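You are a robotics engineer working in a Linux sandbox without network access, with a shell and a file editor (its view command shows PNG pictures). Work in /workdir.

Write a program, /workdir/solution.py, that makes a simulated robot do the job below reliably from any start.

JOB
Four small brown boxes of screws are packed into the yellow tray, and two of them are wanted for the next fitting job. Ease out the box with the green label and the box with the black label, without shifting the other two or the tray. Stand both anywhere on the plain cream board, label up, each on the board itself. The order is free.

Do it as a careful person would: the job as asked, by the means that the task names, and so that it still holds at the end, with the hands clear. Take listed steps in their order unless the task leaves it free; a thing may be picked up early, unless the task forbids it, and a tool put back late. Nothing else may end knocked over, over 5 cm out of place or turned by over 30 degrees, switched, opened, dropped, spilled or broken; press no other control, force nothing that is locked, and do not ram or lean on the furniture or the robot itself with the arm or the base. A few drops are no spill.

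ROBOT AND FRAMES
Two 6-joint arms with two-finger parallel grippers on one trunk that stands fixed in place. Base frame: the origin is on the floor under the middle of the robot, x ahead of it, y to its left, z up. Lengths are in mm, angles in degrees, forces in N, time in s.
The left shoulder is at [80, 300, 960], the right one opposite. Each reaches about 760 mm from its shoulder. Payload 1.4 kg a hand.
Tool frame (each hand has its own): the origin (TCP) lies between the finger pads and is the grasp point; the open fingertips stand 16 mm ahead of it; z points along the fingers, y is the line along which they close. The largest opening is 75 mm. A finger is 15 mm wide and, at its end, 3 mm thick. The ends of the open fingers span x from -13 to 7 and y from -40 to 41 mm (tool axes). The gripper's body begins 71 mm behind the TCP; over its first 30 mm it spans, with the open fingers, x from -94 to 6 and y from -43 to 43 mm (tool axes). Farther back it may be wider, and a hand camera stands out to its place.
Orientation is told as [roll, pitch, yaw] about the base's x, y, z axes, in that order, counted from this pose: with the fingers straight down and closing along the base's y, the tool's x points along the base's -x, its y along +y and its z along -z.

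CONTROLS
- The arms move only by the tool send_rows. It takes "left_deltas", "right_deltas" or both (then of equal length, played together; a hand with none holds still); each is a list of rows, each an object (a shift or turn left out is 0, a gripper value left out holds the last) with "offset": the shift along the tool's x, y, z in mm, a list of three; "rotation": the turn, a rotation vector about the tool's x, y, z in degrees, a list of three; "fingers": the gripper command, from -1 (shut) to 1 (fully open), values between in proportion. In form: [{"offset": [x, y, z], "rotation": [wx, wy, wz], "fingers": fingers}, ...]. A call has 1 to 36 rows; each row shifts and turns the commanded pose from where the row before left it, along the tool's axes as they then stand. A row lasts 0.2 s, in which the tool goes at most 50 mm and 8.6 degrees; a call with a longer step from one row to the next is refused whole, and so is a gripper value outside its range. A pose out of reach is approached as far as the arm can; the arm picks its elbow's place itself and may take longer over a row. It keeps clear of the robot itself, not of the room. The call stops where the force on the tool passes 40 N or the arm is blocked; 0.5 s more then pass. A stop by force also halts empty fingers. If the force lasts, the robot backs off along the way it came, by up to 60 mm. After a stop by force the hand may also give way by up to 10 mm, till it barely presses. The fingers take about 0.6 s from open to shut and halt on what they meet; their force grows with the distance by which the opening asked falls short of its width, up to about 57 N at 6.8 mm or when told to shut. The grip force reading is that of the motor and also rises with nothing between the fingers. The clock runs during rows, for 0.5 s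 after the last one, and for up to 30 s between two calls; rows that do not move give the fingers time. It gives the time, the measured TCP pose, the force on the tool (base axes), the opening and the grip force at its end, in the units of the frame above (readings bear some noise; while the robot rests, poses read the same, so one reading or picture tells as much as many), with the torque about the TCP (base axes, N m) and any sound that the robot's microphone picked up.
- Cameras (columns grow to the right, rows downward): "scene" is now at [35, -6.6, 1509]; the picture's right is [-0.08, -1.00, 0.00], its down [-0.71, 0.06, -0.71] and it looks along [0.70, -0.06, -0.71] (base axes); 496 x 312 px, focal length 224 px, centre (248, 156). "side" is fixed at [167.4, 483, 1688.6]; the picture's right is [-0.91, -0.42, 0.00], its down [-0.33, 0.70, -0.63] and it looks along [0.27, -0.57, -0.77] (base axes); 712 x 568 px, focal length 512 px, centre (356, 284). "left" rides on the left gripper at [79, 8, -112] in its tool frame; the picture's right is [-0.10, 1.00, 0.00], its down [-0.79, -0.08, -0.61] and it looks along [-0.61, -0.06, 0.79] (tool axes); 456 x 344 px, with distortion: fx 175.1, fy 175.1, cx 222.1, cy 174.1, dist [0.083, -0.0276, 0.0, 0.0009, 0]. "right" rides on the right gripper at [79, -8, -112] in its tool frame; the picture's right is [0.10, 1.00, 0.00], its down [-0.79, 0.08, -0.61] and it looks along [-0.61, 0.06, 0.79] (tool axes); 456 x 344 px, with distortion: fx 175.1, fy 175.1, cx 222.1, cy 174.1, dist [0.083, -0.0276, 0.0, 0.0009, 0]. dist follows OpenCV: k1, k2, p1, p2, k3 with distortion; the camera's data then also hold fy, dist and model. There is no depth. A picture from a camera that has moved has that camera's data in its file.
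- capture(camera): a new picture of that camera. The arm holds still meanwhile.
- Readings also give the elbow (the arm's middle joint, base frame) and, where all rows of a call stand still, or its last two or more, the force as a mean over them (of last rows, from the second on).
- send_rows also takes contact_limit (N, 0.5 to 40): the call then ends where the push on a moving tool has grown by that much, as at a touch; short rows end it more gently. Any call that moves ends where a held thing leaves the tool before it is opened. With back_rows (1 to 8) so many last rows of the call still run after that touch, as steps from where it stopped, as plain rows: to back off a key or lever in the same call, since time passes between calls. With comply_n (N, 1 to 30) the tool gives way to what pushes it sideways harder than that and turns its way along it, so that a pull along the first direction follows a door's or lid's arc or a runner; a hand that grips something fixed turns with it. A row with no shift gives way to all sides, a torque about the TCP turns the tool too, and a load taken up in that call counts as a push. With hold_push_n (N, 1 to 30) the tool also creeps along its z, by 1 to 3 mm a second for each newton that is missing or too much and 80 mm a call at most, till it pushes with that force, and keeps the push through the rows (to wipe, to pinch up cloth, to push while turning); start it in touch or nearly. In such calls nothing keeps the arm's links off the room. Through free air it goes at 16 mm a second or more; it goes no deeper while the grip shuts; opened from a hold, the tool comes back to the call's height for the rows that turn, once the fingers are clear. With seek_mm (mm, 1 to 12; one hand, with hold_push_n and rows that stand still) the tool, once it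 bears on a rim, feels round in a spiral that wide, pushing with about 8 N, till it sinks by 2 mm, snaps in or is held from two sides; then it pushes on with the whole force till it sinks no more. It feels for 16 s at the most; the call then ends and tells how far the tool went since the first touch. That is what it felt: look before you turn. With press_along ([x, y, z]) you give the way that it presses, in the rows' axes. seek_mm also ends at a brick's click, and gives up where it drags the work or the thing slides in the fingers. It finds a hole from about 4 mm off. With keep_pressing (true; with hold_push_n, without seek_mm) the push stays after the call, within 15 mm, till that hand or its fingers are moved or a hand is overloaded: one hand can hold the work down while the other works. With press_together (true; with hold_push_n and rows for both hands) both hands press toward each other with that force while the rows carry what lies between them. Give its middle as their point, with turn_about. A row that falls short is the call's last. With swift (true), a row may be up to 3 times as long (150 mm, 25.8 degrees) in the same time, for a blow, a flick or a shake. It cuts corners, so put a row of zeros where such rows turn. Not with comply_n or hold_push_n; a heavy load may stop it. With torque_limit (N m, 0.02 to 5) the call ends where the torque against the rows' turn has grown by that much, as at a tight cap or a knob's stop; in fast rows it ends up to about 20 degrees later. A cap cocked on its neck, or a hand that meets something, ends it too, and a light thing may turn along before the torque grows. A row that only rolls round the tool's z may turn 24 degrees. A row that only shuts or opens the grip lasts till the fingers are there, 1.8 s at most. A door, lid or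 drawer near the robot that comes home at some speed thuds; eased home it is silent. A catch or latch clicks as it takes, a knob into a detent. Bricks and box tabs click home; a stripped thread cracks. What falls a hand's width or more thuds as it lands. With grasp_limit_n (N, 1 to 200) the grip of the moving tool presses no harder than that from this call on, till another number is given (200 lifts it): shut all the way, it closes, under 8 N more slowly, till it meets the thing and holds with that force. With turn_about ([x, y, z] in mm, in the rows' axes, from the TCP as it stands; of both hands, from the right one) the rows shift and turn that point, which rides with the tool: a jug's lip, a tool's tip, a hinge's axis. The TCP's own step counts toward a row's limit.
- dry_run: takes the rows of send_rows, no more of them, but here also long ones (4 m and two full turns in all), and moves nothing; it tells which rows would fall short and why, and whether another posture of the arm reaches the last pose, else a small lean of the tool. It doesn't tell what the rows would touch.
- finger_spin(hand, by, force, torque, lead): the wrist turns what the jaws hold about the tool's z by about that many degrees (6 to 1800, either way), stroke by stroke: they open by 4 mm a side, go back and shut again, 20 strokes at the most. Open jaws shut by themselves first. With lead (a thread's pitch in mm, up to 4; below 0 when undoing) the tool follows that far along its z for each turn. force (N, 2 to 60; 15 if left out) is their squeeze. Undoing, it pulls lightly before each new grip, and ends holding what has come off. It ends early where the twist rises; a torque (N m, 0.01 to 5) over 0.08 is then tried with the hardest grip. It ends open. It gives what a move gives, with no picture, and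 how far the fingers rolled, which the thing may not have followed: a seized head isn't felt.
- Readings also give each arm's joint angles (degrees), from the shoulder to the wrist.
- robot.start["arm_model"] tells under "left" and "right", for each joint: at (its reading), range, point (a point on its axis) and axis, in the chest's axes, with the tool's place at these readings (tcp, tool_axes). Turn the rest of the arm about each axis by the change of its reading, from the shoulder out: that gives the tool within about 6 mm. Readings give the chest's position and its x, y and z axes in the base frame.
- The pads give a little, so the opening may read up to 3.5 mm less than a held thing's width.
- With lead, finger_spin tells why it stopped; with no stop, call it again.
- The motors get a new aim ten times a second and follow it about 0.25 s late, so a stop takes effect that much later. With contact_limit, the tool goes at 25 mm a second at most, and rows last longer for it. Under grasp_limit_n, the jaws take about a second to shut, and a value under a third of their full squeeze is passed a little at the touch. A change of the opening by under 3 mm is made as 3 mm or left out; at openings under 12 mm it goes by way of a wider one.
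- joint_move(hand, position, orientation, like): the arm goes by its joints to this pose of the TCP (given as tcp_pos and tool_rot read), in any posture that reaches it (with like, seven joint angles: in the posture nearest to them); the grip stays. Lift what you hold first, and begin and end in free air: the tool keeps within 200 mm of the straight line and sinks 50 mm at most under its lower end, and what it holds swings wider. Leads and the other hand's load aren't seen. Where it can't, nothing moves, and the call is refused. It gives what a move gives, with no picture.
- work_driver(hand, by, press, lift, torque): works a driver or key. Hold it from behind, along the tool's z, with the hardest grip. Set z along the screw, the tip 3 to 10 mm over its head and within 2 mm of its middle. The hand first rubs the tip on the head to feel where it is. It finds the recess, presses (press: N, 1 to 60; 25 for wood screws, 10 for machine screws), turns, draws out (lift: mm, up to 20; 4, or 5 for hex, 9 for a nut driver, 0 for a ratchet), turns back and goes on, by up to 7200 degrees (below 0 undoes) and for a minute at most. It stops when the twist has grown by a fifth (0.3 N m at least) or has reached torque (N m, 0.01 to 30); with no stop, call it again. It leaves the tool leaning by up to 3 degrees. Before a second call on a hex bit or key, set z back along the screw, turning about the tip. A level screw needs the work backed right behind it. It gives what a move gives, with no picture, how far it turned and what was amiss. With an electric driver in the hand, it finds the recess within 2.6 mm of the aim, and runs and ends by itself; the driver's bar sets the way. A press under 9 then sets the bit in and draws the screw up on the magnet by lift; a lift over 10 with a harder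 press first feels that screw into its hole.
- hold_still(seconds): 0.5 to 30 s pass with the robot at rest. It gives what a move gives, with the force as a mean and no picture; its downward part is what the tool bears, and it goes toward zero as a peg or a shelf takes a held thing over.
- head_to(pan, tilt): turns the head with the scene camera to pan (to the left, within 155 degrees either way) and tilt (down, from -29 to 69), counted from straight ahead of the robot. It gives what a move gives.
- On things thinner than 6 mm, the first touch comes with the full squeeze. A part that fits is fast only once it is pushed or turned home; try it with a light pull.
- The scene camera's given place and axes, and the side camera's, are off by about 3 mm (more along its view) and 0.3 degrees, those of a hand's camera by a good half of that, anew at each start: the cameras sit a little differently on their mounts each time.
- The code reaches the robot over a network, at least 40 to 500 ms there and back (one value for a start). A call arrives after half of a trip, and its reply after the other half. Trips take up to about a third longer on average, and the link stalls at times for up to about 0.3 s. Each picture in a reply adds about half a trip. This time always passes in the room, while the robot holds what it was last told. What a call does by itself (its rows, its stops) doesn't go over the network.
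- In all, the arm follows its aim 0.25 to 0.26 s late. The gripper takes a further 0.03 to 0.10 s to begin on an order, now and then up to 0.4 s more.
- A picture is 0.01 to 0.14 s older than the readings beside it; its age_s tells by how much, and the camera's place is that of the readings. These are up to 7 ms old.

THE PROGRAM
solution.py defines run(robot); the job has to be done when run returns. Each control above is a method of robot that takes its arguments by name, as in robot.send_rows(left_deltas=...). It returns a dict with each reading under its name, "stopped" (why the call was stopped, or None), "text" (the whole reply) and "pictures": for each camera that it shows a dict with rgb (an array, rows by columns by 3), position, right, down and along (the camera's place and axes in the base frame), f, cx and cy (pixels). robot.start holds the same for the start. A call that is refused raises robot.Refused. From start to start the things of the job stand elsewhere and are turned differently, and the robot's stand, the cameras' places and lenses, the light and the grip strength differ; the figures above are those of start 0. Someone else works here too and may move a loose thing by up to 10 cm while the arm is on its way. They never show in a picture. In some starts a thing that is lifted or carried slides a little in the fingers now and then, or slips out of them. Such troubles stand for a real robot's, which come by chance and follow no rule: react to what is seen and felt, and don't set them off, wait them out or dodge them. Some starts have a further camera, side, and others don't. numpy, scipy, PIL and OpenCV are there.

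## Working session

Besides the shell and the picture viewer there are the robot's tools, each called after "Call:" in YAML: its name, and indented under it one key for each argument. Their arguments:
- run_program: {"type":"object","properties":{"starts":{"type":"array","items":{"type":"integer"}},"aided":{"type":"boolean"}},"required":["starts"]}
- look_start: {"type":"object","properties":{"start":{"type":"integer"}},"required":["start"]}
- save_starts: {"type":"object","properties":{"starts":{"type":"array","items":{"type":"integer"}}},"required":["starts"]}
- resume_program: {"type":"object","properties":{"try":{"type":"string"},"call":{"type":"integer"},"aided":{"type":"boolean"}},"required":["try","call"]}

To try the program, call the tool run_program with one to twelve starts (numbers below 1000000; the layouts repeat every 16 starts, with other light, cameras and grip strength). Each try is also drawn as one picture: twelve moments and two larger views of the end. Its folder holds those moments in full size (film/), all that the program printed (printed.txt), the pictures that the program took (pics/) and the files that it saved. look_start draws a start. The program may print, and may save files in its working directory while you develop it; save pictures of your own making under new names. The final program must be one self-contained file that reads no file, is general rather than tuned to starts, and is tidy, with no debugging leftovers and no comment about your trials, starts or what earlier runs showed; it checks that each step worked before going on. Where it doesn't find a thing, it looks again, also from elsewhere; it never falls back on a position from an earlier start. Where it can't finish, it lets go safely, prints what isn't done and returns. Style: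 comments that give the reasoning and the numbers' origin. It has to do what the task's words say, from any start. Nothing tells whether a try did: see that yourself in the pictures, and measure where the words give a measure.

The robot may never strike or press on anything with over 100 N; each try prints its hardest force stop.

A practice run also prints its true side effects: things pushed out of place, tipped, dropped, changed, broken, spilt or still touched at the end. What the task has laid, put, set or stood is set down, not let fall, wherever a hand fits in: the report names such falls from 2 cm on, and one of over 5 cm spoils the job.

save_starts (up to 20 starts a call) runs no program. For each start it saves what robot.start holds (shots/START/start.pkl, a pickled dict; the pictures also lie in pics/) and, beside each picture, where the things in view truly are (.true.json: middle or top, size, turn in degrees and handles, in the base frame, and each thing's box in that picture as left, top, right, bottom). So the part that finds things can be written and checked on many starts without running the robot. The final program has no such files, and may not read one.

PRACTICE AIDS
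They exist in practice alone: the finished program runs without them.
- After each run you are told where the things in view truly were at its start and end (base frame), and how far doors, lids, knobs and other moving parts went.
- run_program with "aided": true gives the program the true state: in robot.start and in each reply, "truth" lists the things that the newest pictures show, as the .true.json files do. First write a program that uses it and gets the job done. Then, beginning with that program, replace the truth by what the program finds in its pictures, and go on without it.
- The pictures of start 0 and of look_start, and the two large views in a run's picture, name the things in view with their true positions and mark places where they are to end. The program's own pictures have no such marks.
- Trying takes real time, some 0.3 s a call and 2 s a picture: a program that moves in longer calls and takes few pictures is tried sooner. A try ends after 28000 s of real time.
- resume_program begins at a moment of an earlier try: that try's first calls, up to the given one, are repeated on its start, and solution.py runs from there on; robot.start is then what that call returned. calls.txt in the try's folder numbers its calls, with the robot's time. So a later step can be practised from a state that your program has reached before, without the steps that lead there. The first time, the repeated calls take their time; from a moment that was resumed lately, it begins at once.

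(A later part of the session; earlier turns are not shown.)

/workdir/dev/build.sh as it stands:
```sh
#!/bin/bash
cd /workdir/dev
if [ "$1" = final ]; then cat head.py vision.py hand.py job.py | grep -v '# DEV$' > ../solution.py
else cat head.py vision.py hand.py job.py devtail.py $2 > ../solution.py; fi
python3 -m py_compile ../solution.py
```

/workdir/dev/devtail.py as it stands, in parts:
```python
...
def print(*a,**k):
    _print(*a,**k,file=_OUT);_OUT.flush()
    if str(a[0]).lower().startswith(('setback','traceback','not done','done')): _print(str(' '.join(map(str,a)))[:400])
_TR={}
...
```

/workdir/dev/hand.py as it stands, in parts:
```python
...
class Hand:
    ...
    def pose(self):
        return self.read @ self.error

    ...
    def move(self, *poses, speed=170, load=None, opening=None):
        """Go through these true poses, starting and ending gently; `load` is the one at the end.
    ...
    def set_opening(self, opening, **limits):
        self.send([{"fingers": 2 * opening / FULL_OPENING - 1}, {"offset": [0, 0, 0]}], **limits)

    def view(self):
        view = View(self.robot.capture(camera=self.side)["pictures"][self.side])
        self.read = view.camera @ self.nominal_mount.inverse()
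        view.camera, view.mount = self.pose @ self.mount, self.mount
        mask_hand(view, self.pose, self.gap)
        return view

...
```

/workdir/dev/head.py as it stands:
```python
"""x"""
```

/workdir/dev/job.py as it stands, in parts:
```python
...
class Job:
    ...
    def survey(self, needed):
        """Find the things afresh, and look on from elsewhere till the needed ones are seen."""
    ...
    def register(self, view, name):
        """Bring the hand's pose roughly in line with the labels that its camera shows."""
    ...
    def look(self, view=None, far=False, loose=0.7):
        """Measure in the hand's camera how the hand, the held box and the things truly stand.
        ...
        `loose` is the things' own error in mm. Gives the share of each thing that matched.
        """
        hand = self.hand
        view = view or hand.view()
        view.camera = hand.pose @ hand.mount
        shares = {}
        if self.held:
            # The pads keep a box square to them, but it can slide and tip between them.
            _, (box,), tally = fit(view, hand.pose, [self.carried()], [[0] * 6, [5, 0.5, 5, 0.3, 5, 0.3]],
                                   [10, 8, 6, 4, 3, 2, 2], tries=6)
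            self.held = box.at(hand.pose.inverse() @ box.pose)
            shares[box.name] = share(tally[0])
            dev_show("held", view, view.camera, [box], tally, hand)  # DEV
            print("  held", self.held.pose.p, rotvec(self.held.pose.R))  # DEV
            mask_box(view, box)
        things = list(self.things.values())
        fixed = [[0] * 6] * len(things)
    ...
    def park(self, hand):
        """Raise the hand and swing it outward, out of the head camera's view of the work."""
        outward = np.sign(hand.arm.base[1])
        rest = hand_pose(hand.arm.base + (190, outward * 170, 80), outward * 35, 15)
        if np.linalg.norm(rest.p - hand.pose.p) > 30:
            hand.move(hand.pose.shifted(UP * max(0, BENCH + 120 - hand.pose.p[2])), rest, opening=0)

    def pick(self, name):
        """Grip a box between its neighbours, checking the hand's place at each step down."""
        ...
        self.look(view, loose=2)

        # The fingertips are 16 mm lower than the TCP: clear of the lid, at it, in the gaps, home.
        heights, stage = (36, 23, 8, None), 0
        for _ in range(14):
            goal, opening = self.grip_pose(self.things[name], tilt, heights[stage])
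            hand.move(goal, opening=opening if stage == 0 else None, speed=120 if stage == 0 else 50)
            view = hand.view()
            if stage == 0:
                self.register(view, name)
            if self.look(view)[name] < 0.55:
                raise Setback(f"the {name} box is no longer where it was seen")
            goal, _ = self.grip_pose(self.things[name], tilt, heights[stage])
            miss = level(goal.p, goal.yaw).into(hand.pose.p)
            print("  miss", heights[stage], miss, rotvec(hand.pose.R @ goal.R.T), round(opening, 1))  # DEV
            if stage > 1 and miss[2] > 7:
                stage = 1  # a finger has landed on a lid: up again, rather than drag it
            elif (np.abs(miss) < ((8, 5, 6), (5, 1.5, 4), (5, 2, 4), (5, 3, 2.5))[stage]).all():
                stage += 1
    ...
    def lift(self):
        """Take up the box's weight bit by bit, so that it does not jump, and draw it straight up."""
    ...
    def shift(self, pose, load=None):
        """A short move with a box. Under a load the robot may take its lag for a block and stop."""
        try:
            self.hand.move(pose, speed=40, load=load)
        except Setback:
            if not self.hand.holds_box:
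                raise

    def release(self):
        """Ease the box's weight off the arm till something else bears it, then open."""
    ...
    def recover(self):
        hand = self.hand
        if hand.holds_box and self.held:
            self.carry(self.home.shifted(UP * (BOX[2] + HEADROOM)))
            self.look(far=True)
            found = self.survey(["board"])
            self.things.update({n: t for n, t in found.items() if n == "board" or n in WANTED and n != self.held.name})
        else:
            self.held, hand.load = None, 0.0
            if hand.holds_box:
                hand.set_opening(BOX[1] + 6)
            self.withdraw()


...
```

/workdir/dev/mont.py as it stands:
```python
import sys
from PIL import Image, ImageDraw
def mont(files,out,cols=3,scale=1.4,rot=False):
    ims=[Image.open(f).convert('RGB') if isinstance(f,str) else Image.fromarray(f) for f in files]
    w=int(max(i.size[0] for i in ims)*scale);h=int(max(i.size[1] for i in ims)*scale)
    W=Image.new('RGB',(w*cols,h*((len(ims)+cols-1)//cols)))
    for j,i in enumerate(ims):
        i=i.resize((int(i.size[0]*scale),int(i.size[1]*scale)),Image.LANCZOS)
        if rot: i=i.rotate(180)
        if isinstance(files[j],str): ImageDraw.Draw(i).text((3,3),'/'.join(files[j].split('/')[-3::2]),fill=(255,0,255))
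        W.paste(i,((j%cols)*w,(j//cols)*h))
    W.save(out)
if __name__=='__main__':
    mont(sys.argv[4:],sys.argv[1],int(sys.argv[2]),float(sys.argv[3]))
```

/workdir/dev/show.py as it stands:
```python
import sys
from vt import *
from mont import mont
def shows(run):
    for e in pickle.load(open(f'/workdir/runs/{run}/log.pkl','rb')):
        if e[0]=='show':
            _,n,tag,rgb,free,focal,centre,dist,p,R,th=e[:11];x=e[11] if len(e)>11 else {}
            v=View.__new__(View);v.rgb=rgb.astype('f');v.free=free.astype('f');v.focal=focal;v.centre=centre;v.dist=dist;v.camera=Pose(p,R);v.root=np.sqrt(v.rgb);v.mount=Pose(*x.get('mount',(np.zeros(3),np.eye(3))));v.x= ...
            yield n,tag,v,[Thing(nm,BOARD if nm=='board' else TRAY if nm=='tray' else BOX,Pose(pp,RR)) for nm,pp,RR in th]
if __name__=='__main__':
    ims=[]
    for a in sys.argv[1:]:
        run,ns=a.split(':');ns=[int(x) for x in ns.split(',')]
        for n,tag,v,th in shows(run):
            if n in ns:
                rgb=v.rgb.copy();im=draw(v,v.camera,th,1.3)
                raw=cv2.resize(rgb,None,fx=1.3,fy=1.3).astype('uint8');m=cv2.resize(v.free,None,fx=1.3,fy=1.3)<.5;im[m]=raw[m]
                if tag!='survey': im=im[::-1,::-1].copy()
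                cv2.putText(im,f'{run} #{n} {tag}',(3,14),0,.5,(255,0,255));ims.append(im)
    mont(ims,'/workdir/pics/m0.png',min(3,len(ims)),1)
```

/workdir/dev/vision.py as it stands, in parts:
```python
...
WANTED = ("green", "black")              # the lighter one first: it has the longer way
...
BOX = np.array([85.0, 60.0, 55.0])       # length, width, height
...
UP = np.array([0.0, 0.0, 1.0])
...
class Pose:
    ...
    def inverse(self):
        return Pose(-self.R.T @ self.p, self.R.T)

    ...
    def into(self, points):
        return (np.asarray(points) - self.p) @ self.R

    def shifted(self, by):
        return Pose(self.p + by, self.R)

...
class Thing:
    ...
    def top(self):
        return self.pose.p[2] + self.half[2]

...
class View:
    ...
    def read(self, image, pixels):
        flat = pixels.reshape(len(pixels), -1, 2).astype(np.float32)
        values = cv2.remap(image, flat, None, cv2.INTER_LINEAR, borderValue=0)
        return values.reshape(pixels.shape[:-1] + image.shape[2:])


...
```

```bash
cd /workdir/runs; grep -v "^ #.*held" 007_start5/dev.txt | cut -c1-230 | grep -A200 -m1 "spot" | grep -v "register" | head -120
```

```text
  spot [470.7 179.4 945.5] 50 reserve 28
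[21] t=48.6 r 19 rows [462.8, 173.3, 987.0] [3.0, -51.3, 46.5] F [-9.5, -11.2, -6.0] gap 58.7 22.8 
   TRUTH green [466.0, 178.0, 964.0] -132 4
   TRUTH green [465.0, 179.0, 964.0] -132 5
  held [14.8  0.4 15.8] [   0.  -128.9   -0.1]
 #11 far err [ 9.2 -2.   1.6] [-1.3 -1.3 -0.2] step [ 3.3 -5.3 -1.3 -0.3  0.1 -0.6] board:1.00/26
  box miss [ 1.5 -5.4 21.7 -0.3  0.3 -0.7] weigh 2.2
[23] t=52.1 r 5 rows [463.8, 182.6, 970.8] [3.2, -53.1, 47.4] F [5.5, 5.0, 1.4] gap 58.7 22.6 
   TRUTH green [467.0, 188.0, 947.0] -131 2
  held [14.5  0.1 16.8] [   0.1 -129.     0. ]
 #13 look err [ 8.8 -4.8  1.2] [-1.3 -1.2 -0.3] step [-0.4 -2.9 -0.6  0.   0.1  0. ] board:1.00/27
  box miss [ 4.1  2.   4.8  1.6 -1.1 -0. ] weigh 0.9
[25] t=54.5 r 3 rows [459.4, 180.8, 982.7] [2.2, -51.4, 48.2] F [-6.0, -7.5, -4.6] gap 58.7 22.6 
   TRUTH green [462.0, 186.0, 960.0] -131 4
  held [14.9  0.7 16.5] [   0.2 -129.3   -0. ]
 #15 look err [ 8.2 -7.2  1.8] [-1.2 -1.1 -0.1] step [-0.6 -2.5  0.6  0.1  0.1  0.2] board:1.00/25
  box miss [-1.9 -2.9 17.1  0.2 -0.5  0.1] weigh 1.5
[27] t=57.1 r 4 rows [461.8, 184.9, 970.9] [2.6, -51.8, 47.9] F [0.5, 0.4, 2.2] gap 58.7 23.3 
   TRUTH green [465.0, 190.0, 948.0] -131 3
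  held [13.7  0.9 18.6] [   0.4 -129.5    0.2]
 #17 look err [ 8.  -8.1  2.1] [-1.2 -1.2 -0.1] step [-0.2 -0.8  0.3 -0.  -0.1 -0. ] board:1.00/27
  box miss [ 2.   2.6  5.2  1.  -0.7  0.1] weigh 1.8
[29] t=59.5 r 3 rows [459.4, 182.1, 975.1] [2.2, -49.7, 48.2] F [-6.6, -7.7, -5.6] gap 58.7 22.7 
   TRUTH green [462.0, 187.0, 952.0] -131 5
  held [13.4  1.  19.3] [   0.4 -129.8    0.4]
 #19 look err [ 8.2 -9.1  2. ] [-1.2 -0.9 -0. ] step [ 0.2 -1.1 -0.2  0.   0.3  0. ] board:1.00/26
  box miss [-0.7 -1.4  8.8 -0.4  0.8  0. ] weigh 2.4
[31] t=61.9 r 3 rows [462.1, 186.4, 971.7] [1.8, -52.1, 48.3] F [6.4, 7.5, 1.0] gap 58.7 22.6 
   TRUTH green [465.0, 192.0, 948.0] -131 3
  held [13.8  1.1 19.4] [   0.5 -130.1    0.5]
 #21 look err [ 7.9 -9.3  1.2] [-1.2 -1.  -0.1] step [-0.2 -0.1 -0.8 -0.  -0.1 -0. ] board:1.00/27
  box miss [ 2.4  3.4  4.4  1.4 -1.1 -0.1] weigh 1.4
[33] t=64.2 r 3 rows [461.1, 181.4, 982.4] [1.5, -50.1, 48.7] F [-6.6, -7.1, -4.8] gap 58.7 22.6 
   TRUTH green [462.0, 188.0, 959.0] -130 5
  held [13.1  1.3 20.7] [   0.6 -130.5    0.6]
 #23 look err [ 6.3 -8.4  1.2] [-1.1 -1.1  0.2] step [-1.7  0.9 -0.1  0.1 -0.   0.3] board:1.00/25
  box miss [-0.3 -0.  15.3  0.4 -0.2  0.3] weigh 1.8
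[35] t=66.8 r 4 rows [462.2, 184.2, 973.0] [1.5, -50.7, 48.5] F [5.1, 6.4, 0.8] gap 58.7 23.4 
   TRUTH green [464.0, 190.0, 949.0] -131 4
Setback: the box does not get to its place on the board
[36] t=71.5 r 18 rows [531.4, -119.1, 1022.8] [0.8, -49.0, 0.0] F [10.0, 4.7, 1.8] gap 58.7 22.7 
   TRUTH green [533.0, -117.0, 1001.0] -179 5
   TRUTH green [532.0, -117.0, 1001.0] -179 5
  held [15.2  1.3 18.8] [   0.7 -130.7    1. ]
 #25 far err [-0.8 -4.1  7.5] [-2.3 -0.3  0.1] step [ 1.4  6.1  6.2 -0.8 -0.5 -0.2] board:1.00/8 tray:1.00/9 blue:0.50/32 purple:0.83/41 black:0.50/43
 #26 survey  board:0.99/37[496. 208. 909.]-3 purple:1.00/26[540. -54. 928.]-0 black:0.80/26[ 540. -204.  928.]-0
  spot [470.1 173.2 945.5] 36 reserve 17
[40] t=86.0 r 18 rows [464.0, 172.0, 987.8] [2.4, -48.9, 34.0] F [2.9, 2.8, -0.6] gap 58.7 23.3 
   TRUTH green [467.0, 176.0, 965.0] -144 5
  held [14.5  1.5 20.1] [   0.9 -131.2    1.3]
 #28 far err [ 7.7 -6.1  1.8] [-1.3 -0.8  0.3] step [ 5.9 -2.2 -5.7  0.4  0.8  0.2] board:1.00/30
  box miss [ 4.6 -2.8 19.8  1.   0.8  0.2] weigh 1.7
[42] t=89.3 r 4 rows [461.6, 176.9, 972.2] [0.7, -50.1, 35.3] F [7.1, 9.0, 1.6] gap 58.7 22.6 
   TRUTH green [465.0, 181.0, 949.0] -144 4
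  held [15.3  1.7 21. ] [   1.  -131.3    1.6]
 #30 look err [ 6.8 -7.   1. ] [-1.4 -0.8  0.3] step [-0.8 -0.9 -1.  -0.1  0.   0. ] board:1.00/33
  box miss [ 2.1  1.4  2.3  0.9 -0.8  0.2] weigh 1.5
[44] t=92.1 r 5 rows [461.0, 177.3, 970.5] [0.7, -50.3, 35.3] F [6.4, 6.7, 4.1] gap 58.7 22.3 
   TRUTH green [465.0, 182.0, 948.0] -144 3
  borne -1.5
[45] t=93.7 r 3 rows [460.7, 177.4, 970.7] [0.5, -50.3, 35.3] F [-2.9, -4.7, -1.5] gap 58.7 22.4 
   TRUTH green [465.0, 181.0, 948.0] -144 3
[46] t=95.2 r 2 rows [461.0, 177.3, 972.7] [0.6, -50.3, 35.2] F [-3.3, -4.6, -1.4] gap 69.8 0.1 
   TRUTH green [464.0, 181.0, 945.0] -145 0
[47] t=97.9 r 8 rows [397.0, 132.0, 1038.5] [0.1, -49.9, 35.9] F [4.3, 5.4, 2.7] gap 69.8 0.1 
[48] t=102.8 r 19 rows [254.2, -460.6, 1039.1] [1.0, -14.9, -36.3] F [-0.7, 3.2, -3.9] gap 0.0 36.4 
 #31 survey  board:0.99/37[496. 208. 909.]-3 tray:0.80/37[ 539. -167.  918.]-0 green:0.94/26[472. 178. 946.]36 blue:0.98/23[ 536. -277.  930.]-1 purple:1.00/26[537. -54. 930.]-1 black:1.00/26[ 537. -203.  930.]-0
  plan black (56, 8, 9, 18)
[51] t=113.5 r 12 rows [475.8, -190.3, 1038.4] [1.5, -27.1, -2.3] F [-5.8, -2.2, -3.0] gap 0.0 35.8 
 #32 look err [ 3.2 -4.4  2. ] [-1.  -2.6  1.3] step [-4.7  0.6 -2.2 -0.2 -2.4  0.3] board:1.00/11 tray:0.93/53 blue:0.86/37 purple:0.81/38 black:0.88/27
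[53] t=117.5 r 8 rows [531.4, -198.2, 988.3] [2.2, -53.2, -2.6] F [4.5, 1.3, 1.2] gap 65.9 0.0 
 #33 look err [ 5.9 -2.7  3.2] [-1.4 -0.4  1. ] step [0.1 1.  0.7 0.5 2.5 0.1] tray:0.33/4 blue:0.82/48 purple:0.88/29 black:0.93/37
  miss 36 [ 5.1  0.9 -2.4] [-0.1  2.5 -0.1] 66.2
[55] t=120.5 r 3 rows [526.9, -197.8, 976.7] [2.5, -55.5, -2.8] F [6.8, 0.6, 1.3] gap 65.9 0.0 
 #34 look err [ 5.5 -4.6  3.2] [-1.5 -0.7  0.6] step [-0.3 -1.9 -0.3 -0.1 -0.3 -0.3] tray:1.00/3 blue:0.87/45 purple:0.90/28 black:0.84/41
  miss 23 [ 0.2 -0.8 -1.2] [-0.2 -0.1 -0.5] 66.0
[57] t=122.9 r 3 rows [526.9, -197.9, 962.9] [2.5, -55.2, -2.3] F [-0.5, -0.5, 1.7] gap 65.9 0.0 
 #35 look err [ 5.8 -3.1  3.3] [-1.6 -0.8  0.5] step [ 0.3  1.5  0.1 -0.1 -0.2 -0.1] tray:1.00/10 blue:0.94/40 purple:0.88/28 black:0.96/33
  miss 8 [-0.1  0.3  0.3] [-0.2 -0.1 -0. ] 66.0
[59] t=125.2 r 3 rows [526.4, -197.4, 951.3] [2.5, -55.2, -2.3] F [-0.7, -0.4, 3.6] gap 65.9 0.1 
 #36 look err [ 5.1 -2.5  3.5] [-1.8 -0.8  0.5] step [-0.7  0.6  0.2 -0.3  0.  -0. ] tray:0.78/13 blue:1.00/17 purple:1.00/16 black:1.00/14
  miss None [-0.8  0.4  0.4] [-0.4 -0.  -0.1] 66.0
[61] t=127.8 r 2 rows [526.9, -198.2, 950.8] [2.6, -55.2, -2.5] F [-1.1, 0.5, 2.2] gap 59.0 24.9 
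 #37 look err [ 4.6 -2.3  3.3] [-1.8 -0.7  0.5] step [-0.5  0.2 -0.2  0.   0.2 -0. ] tray:1.00/13 blue:0.87/17 purple:1.00/16 black:1.00/14
  held [16.7 -1.1 18.6] [   0.  -124.2    0.5]
[63] t=130.5 r 5 rows [525.9, -197.6, 953.1] [2.5, -54.7, -2.3] F [2.0, -0.2, -5.9] gap 59.0 25.6 
   TRUTH black [529.0, -197.0, 931.0] -180 1
  lift miss [-0.2  0.9  1.9  0.   0.4  0.1] load 2.5 2.6
[64] t=132.1 r 3 rows [526.5, -199.0, 953.4] [2.5, -54.7, -2.4] F [3.9, 1.3, -4.6] gap 59.0 24.7 
  lift miss [ 0.4 -0.5  2.2  0.   0.4 -0. ] load 4.0 4.8
[65] t=133.6 r 3 rows [526.1, -196.9, 953.8] [2.5, -55.1, -2.2] F [4.0, 0.9, -5.8] gap 59.0 25.1 
   TRUTH black [529.0, -197.0, 931.0] -180 0
  lift miss [-0.   1.6  2.6  0.   0.   0.2] load 5.5 6.1
[66] t=135.2 r 3 rows [527.5, -199.4, 959.4] [2.4, -55.7, -2.3] F [-0.8, -0.4, -8.0] gap 59.0 25.0 
   TRUTH black [530.0, -198.0, 936.0] -180 0
  lift miss [ 1.3 -0.9  8.3 -0.1 -0.6 -0. ] load 7.0 6.7
[67] t=137.7 r 8 rows [529.6, -196.3, 1025.3] [2.8, -56.1, -2.5] F [0.6, -1.0, -10.0] gap 59.0 24.9 
   TRUTH black [533.0, -197.0, 1002.0] -180 1
  lift miss [ 3.4  2.2 74.2  0.1 -1.   0.1] load 5.3
  held [15.4 -1.2 16.6] [   0.1 -128.6    0.8]
 #39 far err [ 3.8 -3.5  0.5] [-2.1 -0.5  0.1] step [-0.7 -1.2 -2.9 -0.3  0.2 -0.4] tray:0.50/3 blue:1.00/43 purple:0.97/37
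  spot [509.1  96.6 945.5] 27 reserve 51
[69] t=144.8 r 19 rows [498.2, 96.2, 987.0] [2.3, -50.0, 25.4] F [-6.4, -8.4, -8.2] gap 59.0 24.6 
   TRUTH black [500.0, 98.0, 962.0] -153 6
  held [12.8 -0.8 20.5] [   0.2 -129.4    0.8]
 #41 far err [ 7.5 -1.   0.2] [-2.3 -0.7  1.3] step [ 2.5  0.3  0.1 -0.7  0.7  1. ] board:0.87/14 tray:0.87/15 green:0.94/49 purple:0.62/11
  box miss [ 3.5  0.8 18.5 -0.8  0.9  1.3] weigh 5.8
[71] t=148.2 r 4 rows [497.3, 96.9, 972.4] [3.2, -52.0, 23.6] F [6.7, 5.4, -3.1] gap 59.0 24.9 
   TRUTH black [500.0, 100.0, 947.0] -153 2
  held [13.9 -0.5 21.3] [   0.3 -130.1    1.1]
 #43 look err [ 6.9 -2.1 -0.1] [-2.1 -0.7  1.1] step [-0.6 -0.9 -0.5  0.3 -0.1 -0.1] board:0.68/19 tray:0.76/16 green:0.97/33 purple:0.85/12
  box miss [ 2.5  1.6  2.3  1.3 -1.3  0.3] weigh 5.1
[73] t=151.8 r 9 rows [495.4, 95.8, 967.9] [3.2, -51.8, 23.4] F [2.1, 1.5, 2.5] gap 59.0 25.2 
   TRUTH black [499.0, 100.0, 945.0] -154 0
  borne -1.6
[74] t=153.4 r 3 rows [495.4, 96.2, 968.3] [3.2, -51.9, 23.3] F [-0.2, 0.4, -0.2] gap 59.0 25.3 
[75] t=155.3 r 2 rows [495.8, 95.6, 968.4] [3.2, -51.9, 23.3] F [-0.4, 0.3, 0.1] gap 70.2 0.1 
[76] t=157.9 r 8 rows [424.3, 61.1, 1037.2] [2.9, -51.7, 23.9] F [4.5, 3.5, 1.8] gap 70.2 0.1 
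[77] t=162.5 r 18 rows [251.3, -463.3, 1042.4] [1.0, -15.2, -37.6] F [-0.7, 2.5, -2.0] gap 0.0 27.2 
 #44 survey  board:0.47/35[ 450. -428.  909.]90 green:0.94/26[485. 183. 928.]36 blue:0.96/26[ 539. -279.  928.]-1 purple:1.00/26[540. -54. 928.]-1 black:0.82/26[520. 100. 928.]26
```

```bash
cd /workdir/dev; sed -n 7,50p ../runs/007_start5/dev.txt | cut -c1-230; python3 - <<'E'
import pickle
L=pickle.load(open('/workdir/runs/007_start5/log.pkl','rb'))
for e in L:
    if e[0]=='show' and e[1]==11: print(e[11]['truth']['green'])
E
python3 show.py 007_start5:2,3,6,8,9,10
```

```text
[1] t=3.2 l 12 rows [248.9, 468.5, 1039.2] [-0.1, -14.9, 35.0] F [0.0, -1.5, 0.3] gap 0.0 37.1 
[2] t=6.6 r 12 rows [250.3, -469.9, 1038.7] [-0.3, -14.8, -34.9] F [-1.5, 4.0, -2.7] gap 0.0 39.8 
 #1 survey  board:0.99/37[496. 208. 909.]-3 tray:0.84/37[ 539. -167.  918.]-0 green:0.88/26[ 536. -128.  930.]-0 blue:0.98/23[ 536. -277.  930.]-1 purple:1.00/26[537. -54. 930.]-0 black:0.98/26[ 536. -203.  930.]-0
  plan green (56, 8, 9, 18)
[5] t=19.2 r 14 rows [475.7, -128.4, 1037.4] [-0.1, -27.1, -0.4] F [-8.5, -5.2, -5.1] gap 0.0 40.3 
CAL [ 0.   0.2 -3.5] 0.47 0.5
  register ['purple', 'black', 'blue', 'green'] [-11.3  -2.3   1.9   1.1  -0.3  -1. ] 1.5
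 #2 look err [ 8.  -2.3  4.6] [-1.4 -1.2  0.9] step [-2.9  0.   1.1  0.1 -0.9  0.6] board:0.97/29 tray:0.60/47 green:0.90/26 blue:0.81/38 purple:0.91/35 black:0.88/37
[7] t=23.2 r 8 rows [526.5, -125.0, 984.0] [2.6, -54.4, -2.6] F [4.3, 2.6, 0.9] gap 65.2 0.0 
  register ['green', 'black', 'purple'] [ 3.2 -1.2  0.4 -0.3 -0.8 -0.1] 0.8
 #3 look err [ 7.3 -3.8  4.2] [-1.5  0.2  0.2] step [ 3.7 -0.1 -0.7  0.   2.1 -0.3] green:0.94/42 blue:0.80/19 purple:0.93/53 black:0.91/49
  miss 36 [ 1.1 -1.5 -5.4] [-0.   1.8 -0.2] 65.0
[9] t=26.2 r 3 rows [525.1, -124.0, 975.0] [2.6, -56.0, -2.6] F [5.1, 1.0, 0.4] gap 65.2 0.0 
 #4 look err [ 6.  -3.7  4.7] [-1.6 -0.3  0.2] step [-1.2  0.1  0.2 -0.1 -0.5  0.1] board:1.00/2 tray:1.00/5 green:0.80/40 blue:0.80/13 purple:0.95/39 black:0.89/47
  miss 23 [-1.7 -0.6 -1.1] [-0.2 -0.3 -0.5] 64.1
[11] t=28.6 r 3 rows [526.7, -124.7, 961.0] [2.2, -55.7, -1.9] F [1.1, 0.2, 2.2] gap 65.2 0.1 
 #5 look err [ 6.9 -2.5  4.6] [-1.6 -1.  -0.2] step [ 0.9  1.2 -0.   0.  -0.6 -0.4] tray:1.00/8 green:1.00/25 blue:1.00/13 purple:0.81/29 black:0.89/33
  miss 8 [ 0.2  0.3 -0.1] [-0.4 -0.6 -0.5] 64.3
[13] t=30.9 r 3 rows [526.1, -124.8, 950.6] [2.6, -55.1, -1.8] F [0.5, 1.7, 2.5] gap 65.2 0.1 
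 #6 look err [ 7.3 -2.2  4.9] [-1.5 -1.6 -0.5] step [ 0.3  0.3  0.4  0.  -0.6 -0.3] tray:1.00/8 green:1.00/14 blue:1.00/2 purple:0.96/15 black:0.89/18
  miss None [-0.6  0.3  0.5] [-0.1 -0.7 -0.5] 64.5
[15] t=33.2 r 2 rows [526.2, -124.8, 949.6] [2.8, -55.2, -1.8] F [-1.0, 0.1, 2.1] gap 58.7 22.5 
 #7 look err [ 6.8 -2.2  5. ] [-1.5 -1.4 -0.5] step [-0.5 -0.1  0.1  0.   0.2  0. ] tray:1.00/8 green:0.86/14 blue:1.00/2 purple:0.72/15 black:1.00/17
  held [17.7 -0.4 17.4] [  -0.3 -123.4    0.1]
[17] t=35.9 r 5 rows [527.0, -125.0, 953.1] [3.0, -55.0, -1.8] F [-1.0, 0.7, -5.2] gap 58.7 22.6 
   TRUTH green [530.0, -123.0, 933.0] -180 0
  lift miss [ 1.  -0.2  3.3  0.2  0.1  0.1] load 2.5 2.3
[18] t=37.5 r 3 rows [528.7, -124.0, 960.7] [3.7, -56.5, -2.6] F [2.1, 1.1, -3.4] gap 58.7 22.9 
   TRUTH green [533.0, -124.0, 940.0] -180 1
  lift miss [ 2.5  0.7 11.   0.5 -1.4 -0.1] load 4.0 2.6
[19] t=40.1 r 8 rows [527.8, -124.5, 1023.7] [3.1, -55.4, -2.0] F [-3.9, -2.6, -5.8] gap 58.7 22.9 
   TRUTH green [532.0, -123.0, 1003.0] -180 0
  lift miss [ 1.7  0.3 73.9  0.2 -0.3  0. ] load 2.1
 #8 held  green:0.93/28
  held [14.7  0.2 15.8] [  -0.1 -128.7   -0. ]
 #9 far err [ 6.1 -2.2  3.4] [-1.8 -0.2  0.2] step [-0.7  0.  -1.7 -0.3  1.2  0.7] board:1.00/3 tray:1.00/3 blue:0.86/27 purple:0.90/42 black:0.89/46
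  spot [470.7 179.4 945.5] 50 reserve 28
[21] t=48.6 r 19 rows [462.8, 173.3, 987.0] [3.0, -51.3, 46.5] F [-9.5, -11.2, -6.0] gap 58.7 22.8 
   TRUTH green [466.0, 178.0, 964.0] -132 4
   TRUTH green [465.0, 179.0, 964.0] -132 5
 #10 held  green:0.78/28
  held [14.8  0.4 15.8] [   0.  -128.9   -0.1]
 #11 far err [ 9.2 -2.   1.6] [-1.3 -1.3 -0.2] step [ 3.3 -5.3 -1.3 -0.3  0.1 -0.6] board:1.00/26
  box miss [ 1.5 -5.4 21.7 -0.3  0.3 -0.7] weigh 2.2
{'name': 'box of three and a half by sixteen screws', 'centre': [465.0, 179.0, 964.0], 'size': [85.0, 60.0, 55.0], 'yaw': -132.0, 'tilt': 5, 'foot_top_z': [933.0, 995.0]}
```

View /workdir/pics/m0.png

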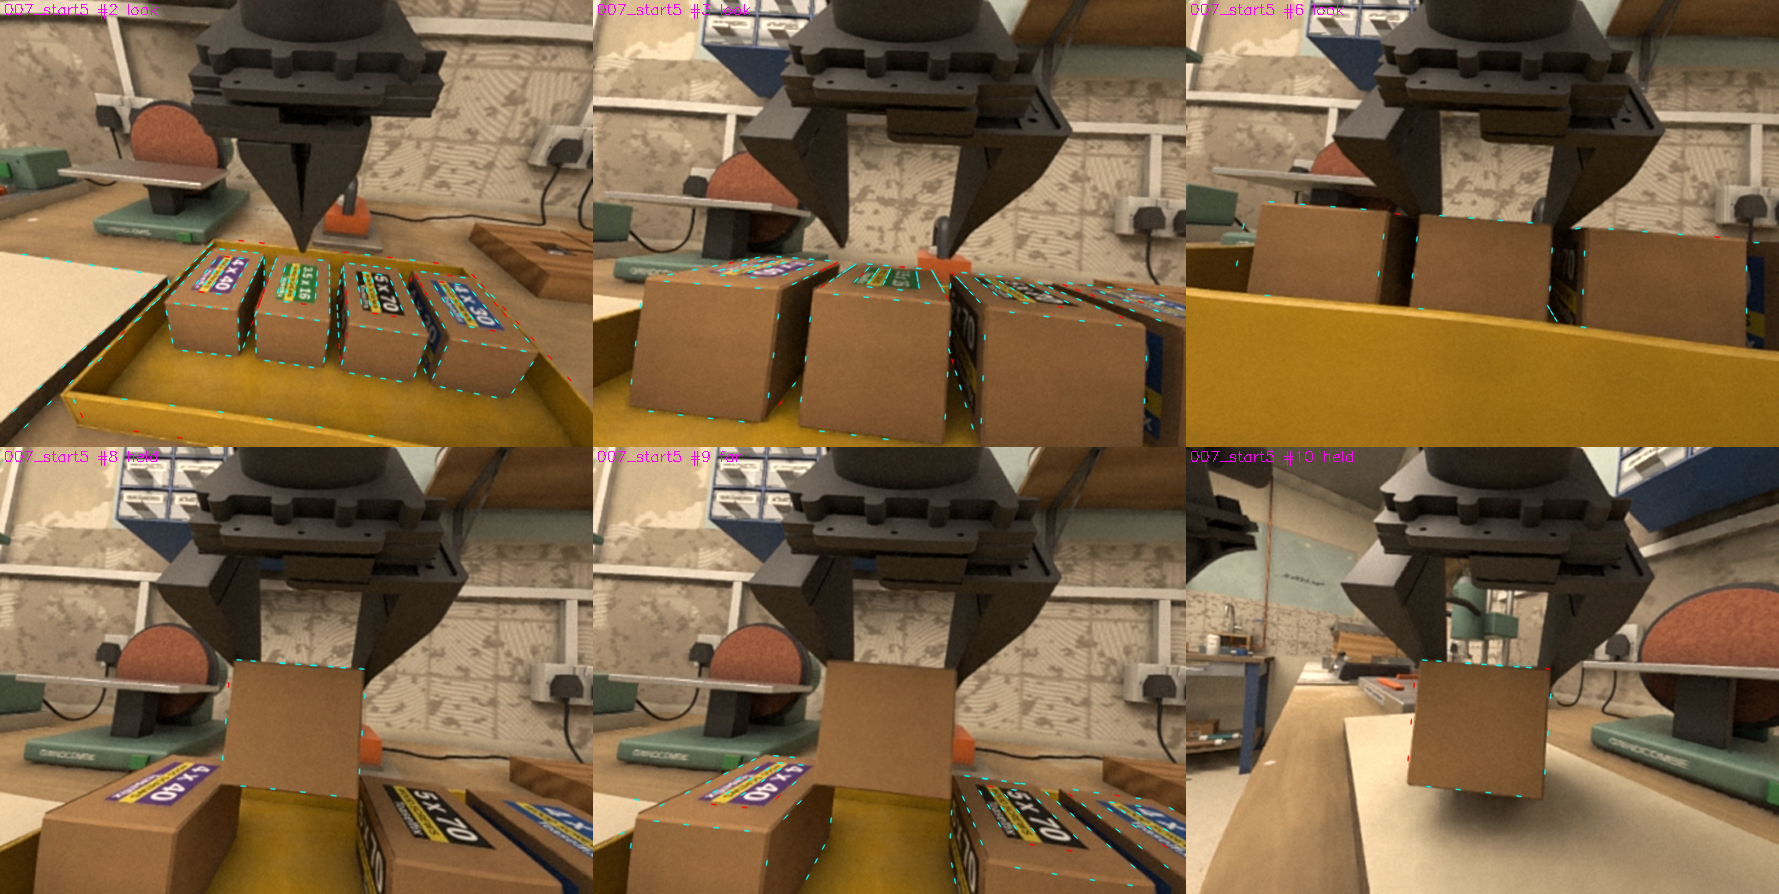

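```bash
cd /workdir/dev; python3 - <<'E'
s=open('job.py').read()
s=s.replace('''            if stage == 0:
                self.register(view, name)
''','')
s=s.replace("[5, 0.5, 5, 0.3, 5, 0.3]","[5, 0.5, 5, 0.3, 1, 0.3]")
s=s.replace('''        else:
            self.held, hand.load = None, 0.0
            if hand.holds_box:
                hand.set_opening(BOX[1] + 6)
''','''        else:
            self.held, hand.load = None, 0.0
            if hand.squeeze > 8 or hand.gap < BOX[1]:
                hand.set_opening(BOX[1] + 6)
''')
open('job.py','w').write(s)
E
cat > x_deep.py <<'E'

XT=10
def _run(robot):
    global PLANS
    PLANS=((XT,0,0,0),)
    job=Job(robot);job.spot=lambda *a:True
    def rel(tag):
        t=_TR['black'];print('REL',tag,job.hand.read.into(t['centre']),'down',(job.hand.read.p-t['centre']),'tilt',t['tilt'],'z',t['centre'][2])
    for k in range(4):
        try:
            for h in job.hands: job.park(h)
            job.things=job.survey(WANTED);job.pick('black');rel('grip');job.lift();rel('lift')
            h=job.hand;top=h.pose
            h.move(top.shifted([-20,200,0]),speed=100);h.view();rel('left')
            h.move(top,speed=100);job.look(far=True);rel('back')
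            for a in (57,30,8,-1):
                job.shift(job.home.shifted(UP*a)@job.held.pose.inverse());job.look()
            rel('down');job.release()
        except Setback as why:
            print('Setback',why);job.held=None;job.hand.view();rel('lost');job.recover()
E
./build.sh dev x_deep.py
```

```text
(no output)
```

Call:
run_program:
  starts: [2,3]
  aided: true

```text
start 2: the program ran to its end; ended at 131 s after 83 calls; force stops 0; side effects: box of x screws tipped; picture: runs/008_start2/film.png
truly, at the start (base frame, mm): box of three and a half by sixteen screws middle [480.0, -173.0, 930.0], turned 180.0 degrees; cream panel offcut middle [419.0, 167.0, 909.0], turned 0.0 degrees; box of five by seventy screws middle [480.0, -247.0, 930.0], turned 180.0 degrees; box of four by thirty screws middle [480.0, -321.0, 930.0], turned 180.0 degrees; dowelled frame middle [420.0, -671.0, 915.0], turned -90.0 degrees; open-ended spanner middle [535.0, -621.0, 902.0], turned -86.0 degrees; parts tray middle [480.0, -210.0, 917.0], turned 90.0 degrees; abrasives drawer middle [539.0, 436.0, 782.0], slid to 0.0 (shut 0.0, open 336.0); frame stile middle [420.0, -784.0, 915.0], slid to 0.0 (shut 0.0, open 12.0); hinge borer switch middle [697.0, 405.0, 968.0], turned to -8.0 degrees (shut -8.0, open 8.0); hinge borer middle [610.0, 550.0, 1089.0], turned -90.0 degrees; disc sander switch middle [607.0, 20.0, 917.0], turned to -8.0 degrees (shut -8.0, open 8.0); hinge borer bit middle [648.0, 550.0, 1015.0], turned to 0.0 degrees (shut 0.0, open 360.0); box of four by forty screws middle [480.0, -99.0, 930.0], turned -180.0 degrees; worktop joint middle [660.0, -577.0, 919.0], turned -90.0 degrees
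truly, at the end (base frame, mm): box of three and a half by sixteen screws middle [531.0, -270.0, 930.0], turned 169.0 degrees; cream panel offcut middle [419.0, 167.0, 909.0], turned 0.0 degrees; box of five by seventy screws middle [612.0, -309.0, 948.0], turned 176.0 degrees; dowelled frame middle [420.0, -671.0, 915.0], turned -90.0 degrees; frame stile middle [420.0, -784.0, 915.0], slid to 0.0 (shut 0.0, open 12.0); open-ended spanner middle [535.0, -621.0, 902.0], turned -86.0 degrees; box of four by thirty screws middle [484.0, -325.0, 930.0], turned 173.0 degrees; worktop bolts drawer middle [539.0, -703.0, 782.0], slid to 0.0 (shut 0.0, open 336.0); parts tray middle [481.0, -211.0, 917.0], turned 90.0 degrees; worktop joint middle [660.0, -577.0, 919.0], turned -90.0 degrees
truly, parts that move: abrasives drawer slides from 0 (shut) to 336 (open) mm: 0 at the start, 0 to 0 on the way, 0 at the end; frame stile slides from 0 (shut) to 12 (open) mm: 0 at the start, 0 to 0 on the way, 0 at the end; hinge borer switch turns from -8 (shut) to 8 (open) degrees: -8 at the start, -8 to -8 on the way, -8 at the end; disc sander switch turns from -8 (shut) to 8 (open) degrees: -8 at the start, -8 to -8 on the way, -8 at the end; hinge borer bit turns from 0 (shut) to 360 (open) degrees: 0 at the start, 0 to 0 on the way, 0 at the end; hinge borer head slides from 0 (shut) to 69 (open) mm: -0 at the start, -0 to -0 on the way, -0 at the end; borer toggle clamp turns from 0 (shut) to 85 (open) degrees: 85 at the start, 85 to 85 on the way, 85 at the end; borer clamp arm turns from -2 (shut) to 87 (open) degrees: 84.4 at the start, 84.4 to 84.4 on the way, 84.4 at the end
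Setback stopped in row 7 (right hand): the held thing left the tool; the commanded pose is now the measured one
Setback stopped in row 3 (right hand): the held thing left the tool; the commanded pose is now the measured one
Traceback (most recent call last):
  File "solution.py", line 1063, in run
    try: _run(_Spy(robot))
         ~~~~^^^^^^^^^^^^^
  File "solution.py", line 1077, in _run
    job.things=job.survey(WANTED);job.pick('black');rel('grip');job.lift();rel('lift')
                                  ~~~~~~~~^^^^^^^^^
  File "solution.py", line 839, in pick
    box = self.things[name]
          ~~~~~~~~~~~^^

start 3: the program ran to its end; ended at 214 s after 141 calls; force stops 0; side effects: none; picture: runs/008_start3/film.png
truly, at the start (base frame, mm): box of three and a half by sixteen screws middle [580.0, -223.0, 930.0], turned 180.0 degrees; cream panel offcut middle [593.0, 110.0, 909.0], turned -180.0 degrees; box of five by seventy screws middle [580.0, -297.0, 930.0], turned 180.0 degrees; parts tray middle [580.0, -260.0, 917.0], turned 90.0 degrees; box of four by thirty screws middle [580.0, -371.0, 930.0], turned 180.0 degrees; box of four by forty screws middle [580.0, -149.0, 930.0], turned -180.0 degrees; abrasives drawer middle [639.0, 386.0, 782.0], slid to 0.0 (shut 0.0, open 336.0); edging drawer middle [639.0, -147.0, 782.0], slid to 0.0 (shut 0.0, open 336.0)
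truly, at the end (base frame, mm): box of three and a half by sixteen screws middle [580.0, -223.0, 930.0], turned -180.0 degrees; cream panel offcut middle [593.0, 110.0, 909.0], turned -180.0 degrees; box of five by seventy screws middle [580.0, -297.0, 930.0], turned -180.0 degrees; box of four by thirty screws middle [580.0, -371.0, 930.0], turned -180.0 degrees; parts tray middle [580.0, -260.0, 917.0], turned 90.0 degrees; box of four by forty screws middle [580.0, -149.0, 930.0], turned -180.0 degrees; edging drawer middle [639.0, -147.0, 782.0], slid to 0.0 (shut 0.0, open 336.0); edging iron dial middle [833.0, -287.0, 961.0], turned to 0.0 degrees (shut 0.0, open 120.0); edging iron middle [843.0, -287.0, 970.0], turned -1.0 degrees; disc sander switch middle [707.0, -30.0, 917.0], turned to -8.0 degrees (shut -8.0, open 8.0); iron rest middle [848.0, -290.0, 909.0], turned 0.0 degrees; worktop joint middle [760.0, -627.0, 919.0], turned -90.0 degrees; worktop bolt nut middle [760.0, -603.0, 928.0], turned to -0.0 degrees (shut 0.0, open 1080.0); dowelled frame middle [520.0, -721.0, 915.0], turned -90.0 degrees
truly, parts that move: abrasives drawer slides from 0 (shut) to 336 (open) mm: 0 at the start, 0 to 0 on the way, 0 at the end; edging drawer slides from 0 (shut) to 336 (open) mm: 0 at the start, 0 to 0 on the way, 0 at the end; edging iron dial turns from 0 (shut) to 120 (open) degrees: 0 at the start, 0 to 0 on the way, 0 at the end; disc sander switch turns from -8 (shut) to 8 (open) degrees: -8 at the start, -8 to -8 on the way, -8 at the end; worktop bolt nut turns from 0 (shut) to 1080 (open) degrees: -0 at the start, -0 to -0 on the way, -0 at the end; disc sander disc turns from 0 (shut) to 360 (open) degrees: -0 at the start, -0 to -0 on the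 way, -0 at the end
Setback the fingers do not get round the black box
Setback the fingers do not get round the black box
Setback the fingers do not get round the black box
Setback the fingers do not get round the black box
```

```bash
cd /workdir/runs; for s in 2 3; do grep "REL\|STOP\|Setback" 008_start$s/dev.txt | cut -c1-200; echo; done
```

```text
REL grip [-1.4 -2.4 14.6] down [-5.   2.1 13.9] tilt 0 z 930.0
[21] t=28.5 r 8 rows [478.9, -244.6, 1020.8] [1.2, -17.2, 1.3] F [-3.5, -0.3, -1.6] gap 22.6 0.0 STOP stopped in row 7 (right hand): the held thing left the tool; the commanded pose is now the measure
Setback stopped in row 7 (right hand): the held thing left the tool; the commanded pose is now the measured one
REL lost [24.8 -4.3 87.5] down [-2.2  2.4 91. ] tilt 0 z 930.0
REL grip [-2.5 -2.7 14.1] down [-5.8  2.4 13.1] tilt 0 z 931.0
REL lift [-2.1 -1.8 14.3] down [-5.5  1.6 13.4] tilt 0 z 1005.0
REL left [-3.3 -6.6 17.8] down [-8.4  5.9 16.3] tilt 4 z 999.0
REL back [-3.2  1.9 14.1] down [-5.9 -1.8 13.2] tilt 2 z 987.0
REL down [-4.5  1.1  6.2] down [-6.6 -1.3  3.9] tilt 1 z 985.0
[67] t=87.6 r 8 rows [586.1, -308.8, 978.6] [-4.9, -23.4, 14.4] F [-18.1, -0.2, -5.3] gap 69.4 1.4 STOP stopped in row 3 (right hand): the held thing left the tool; the commanded pose is now the measu
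Setback stopped in row 3 (right hand): the held thing left the tool; the commanded pose is now the measured one
REL lost [-8.5 -2.1 31.9] down [-20.7  -0.4  25.9] tilt 68 z 950.0

Setback the fingers do not get round the black box
REL lost [ 84.5  -0.7 133.1] down [-16.1   1.4 156.9] tilt 0 z 930.0
Setback the fingers do not get round the black box
REL lost [-32.3   0.3  40.3] down [-40.8  -1.   31.8] tilt 0 z 930.0
Setback the fingers do not get round the black box
REL lost [ 55.2  -1.5 112.7] down [-14.9   1.3 124.6] tilt 0 z 930.0
Setback the fingers do not get round the black box
REL lost [14.5  2.7 73.5] down [-17.4  -2.9  72.9] tilt 0 z 930.0
```

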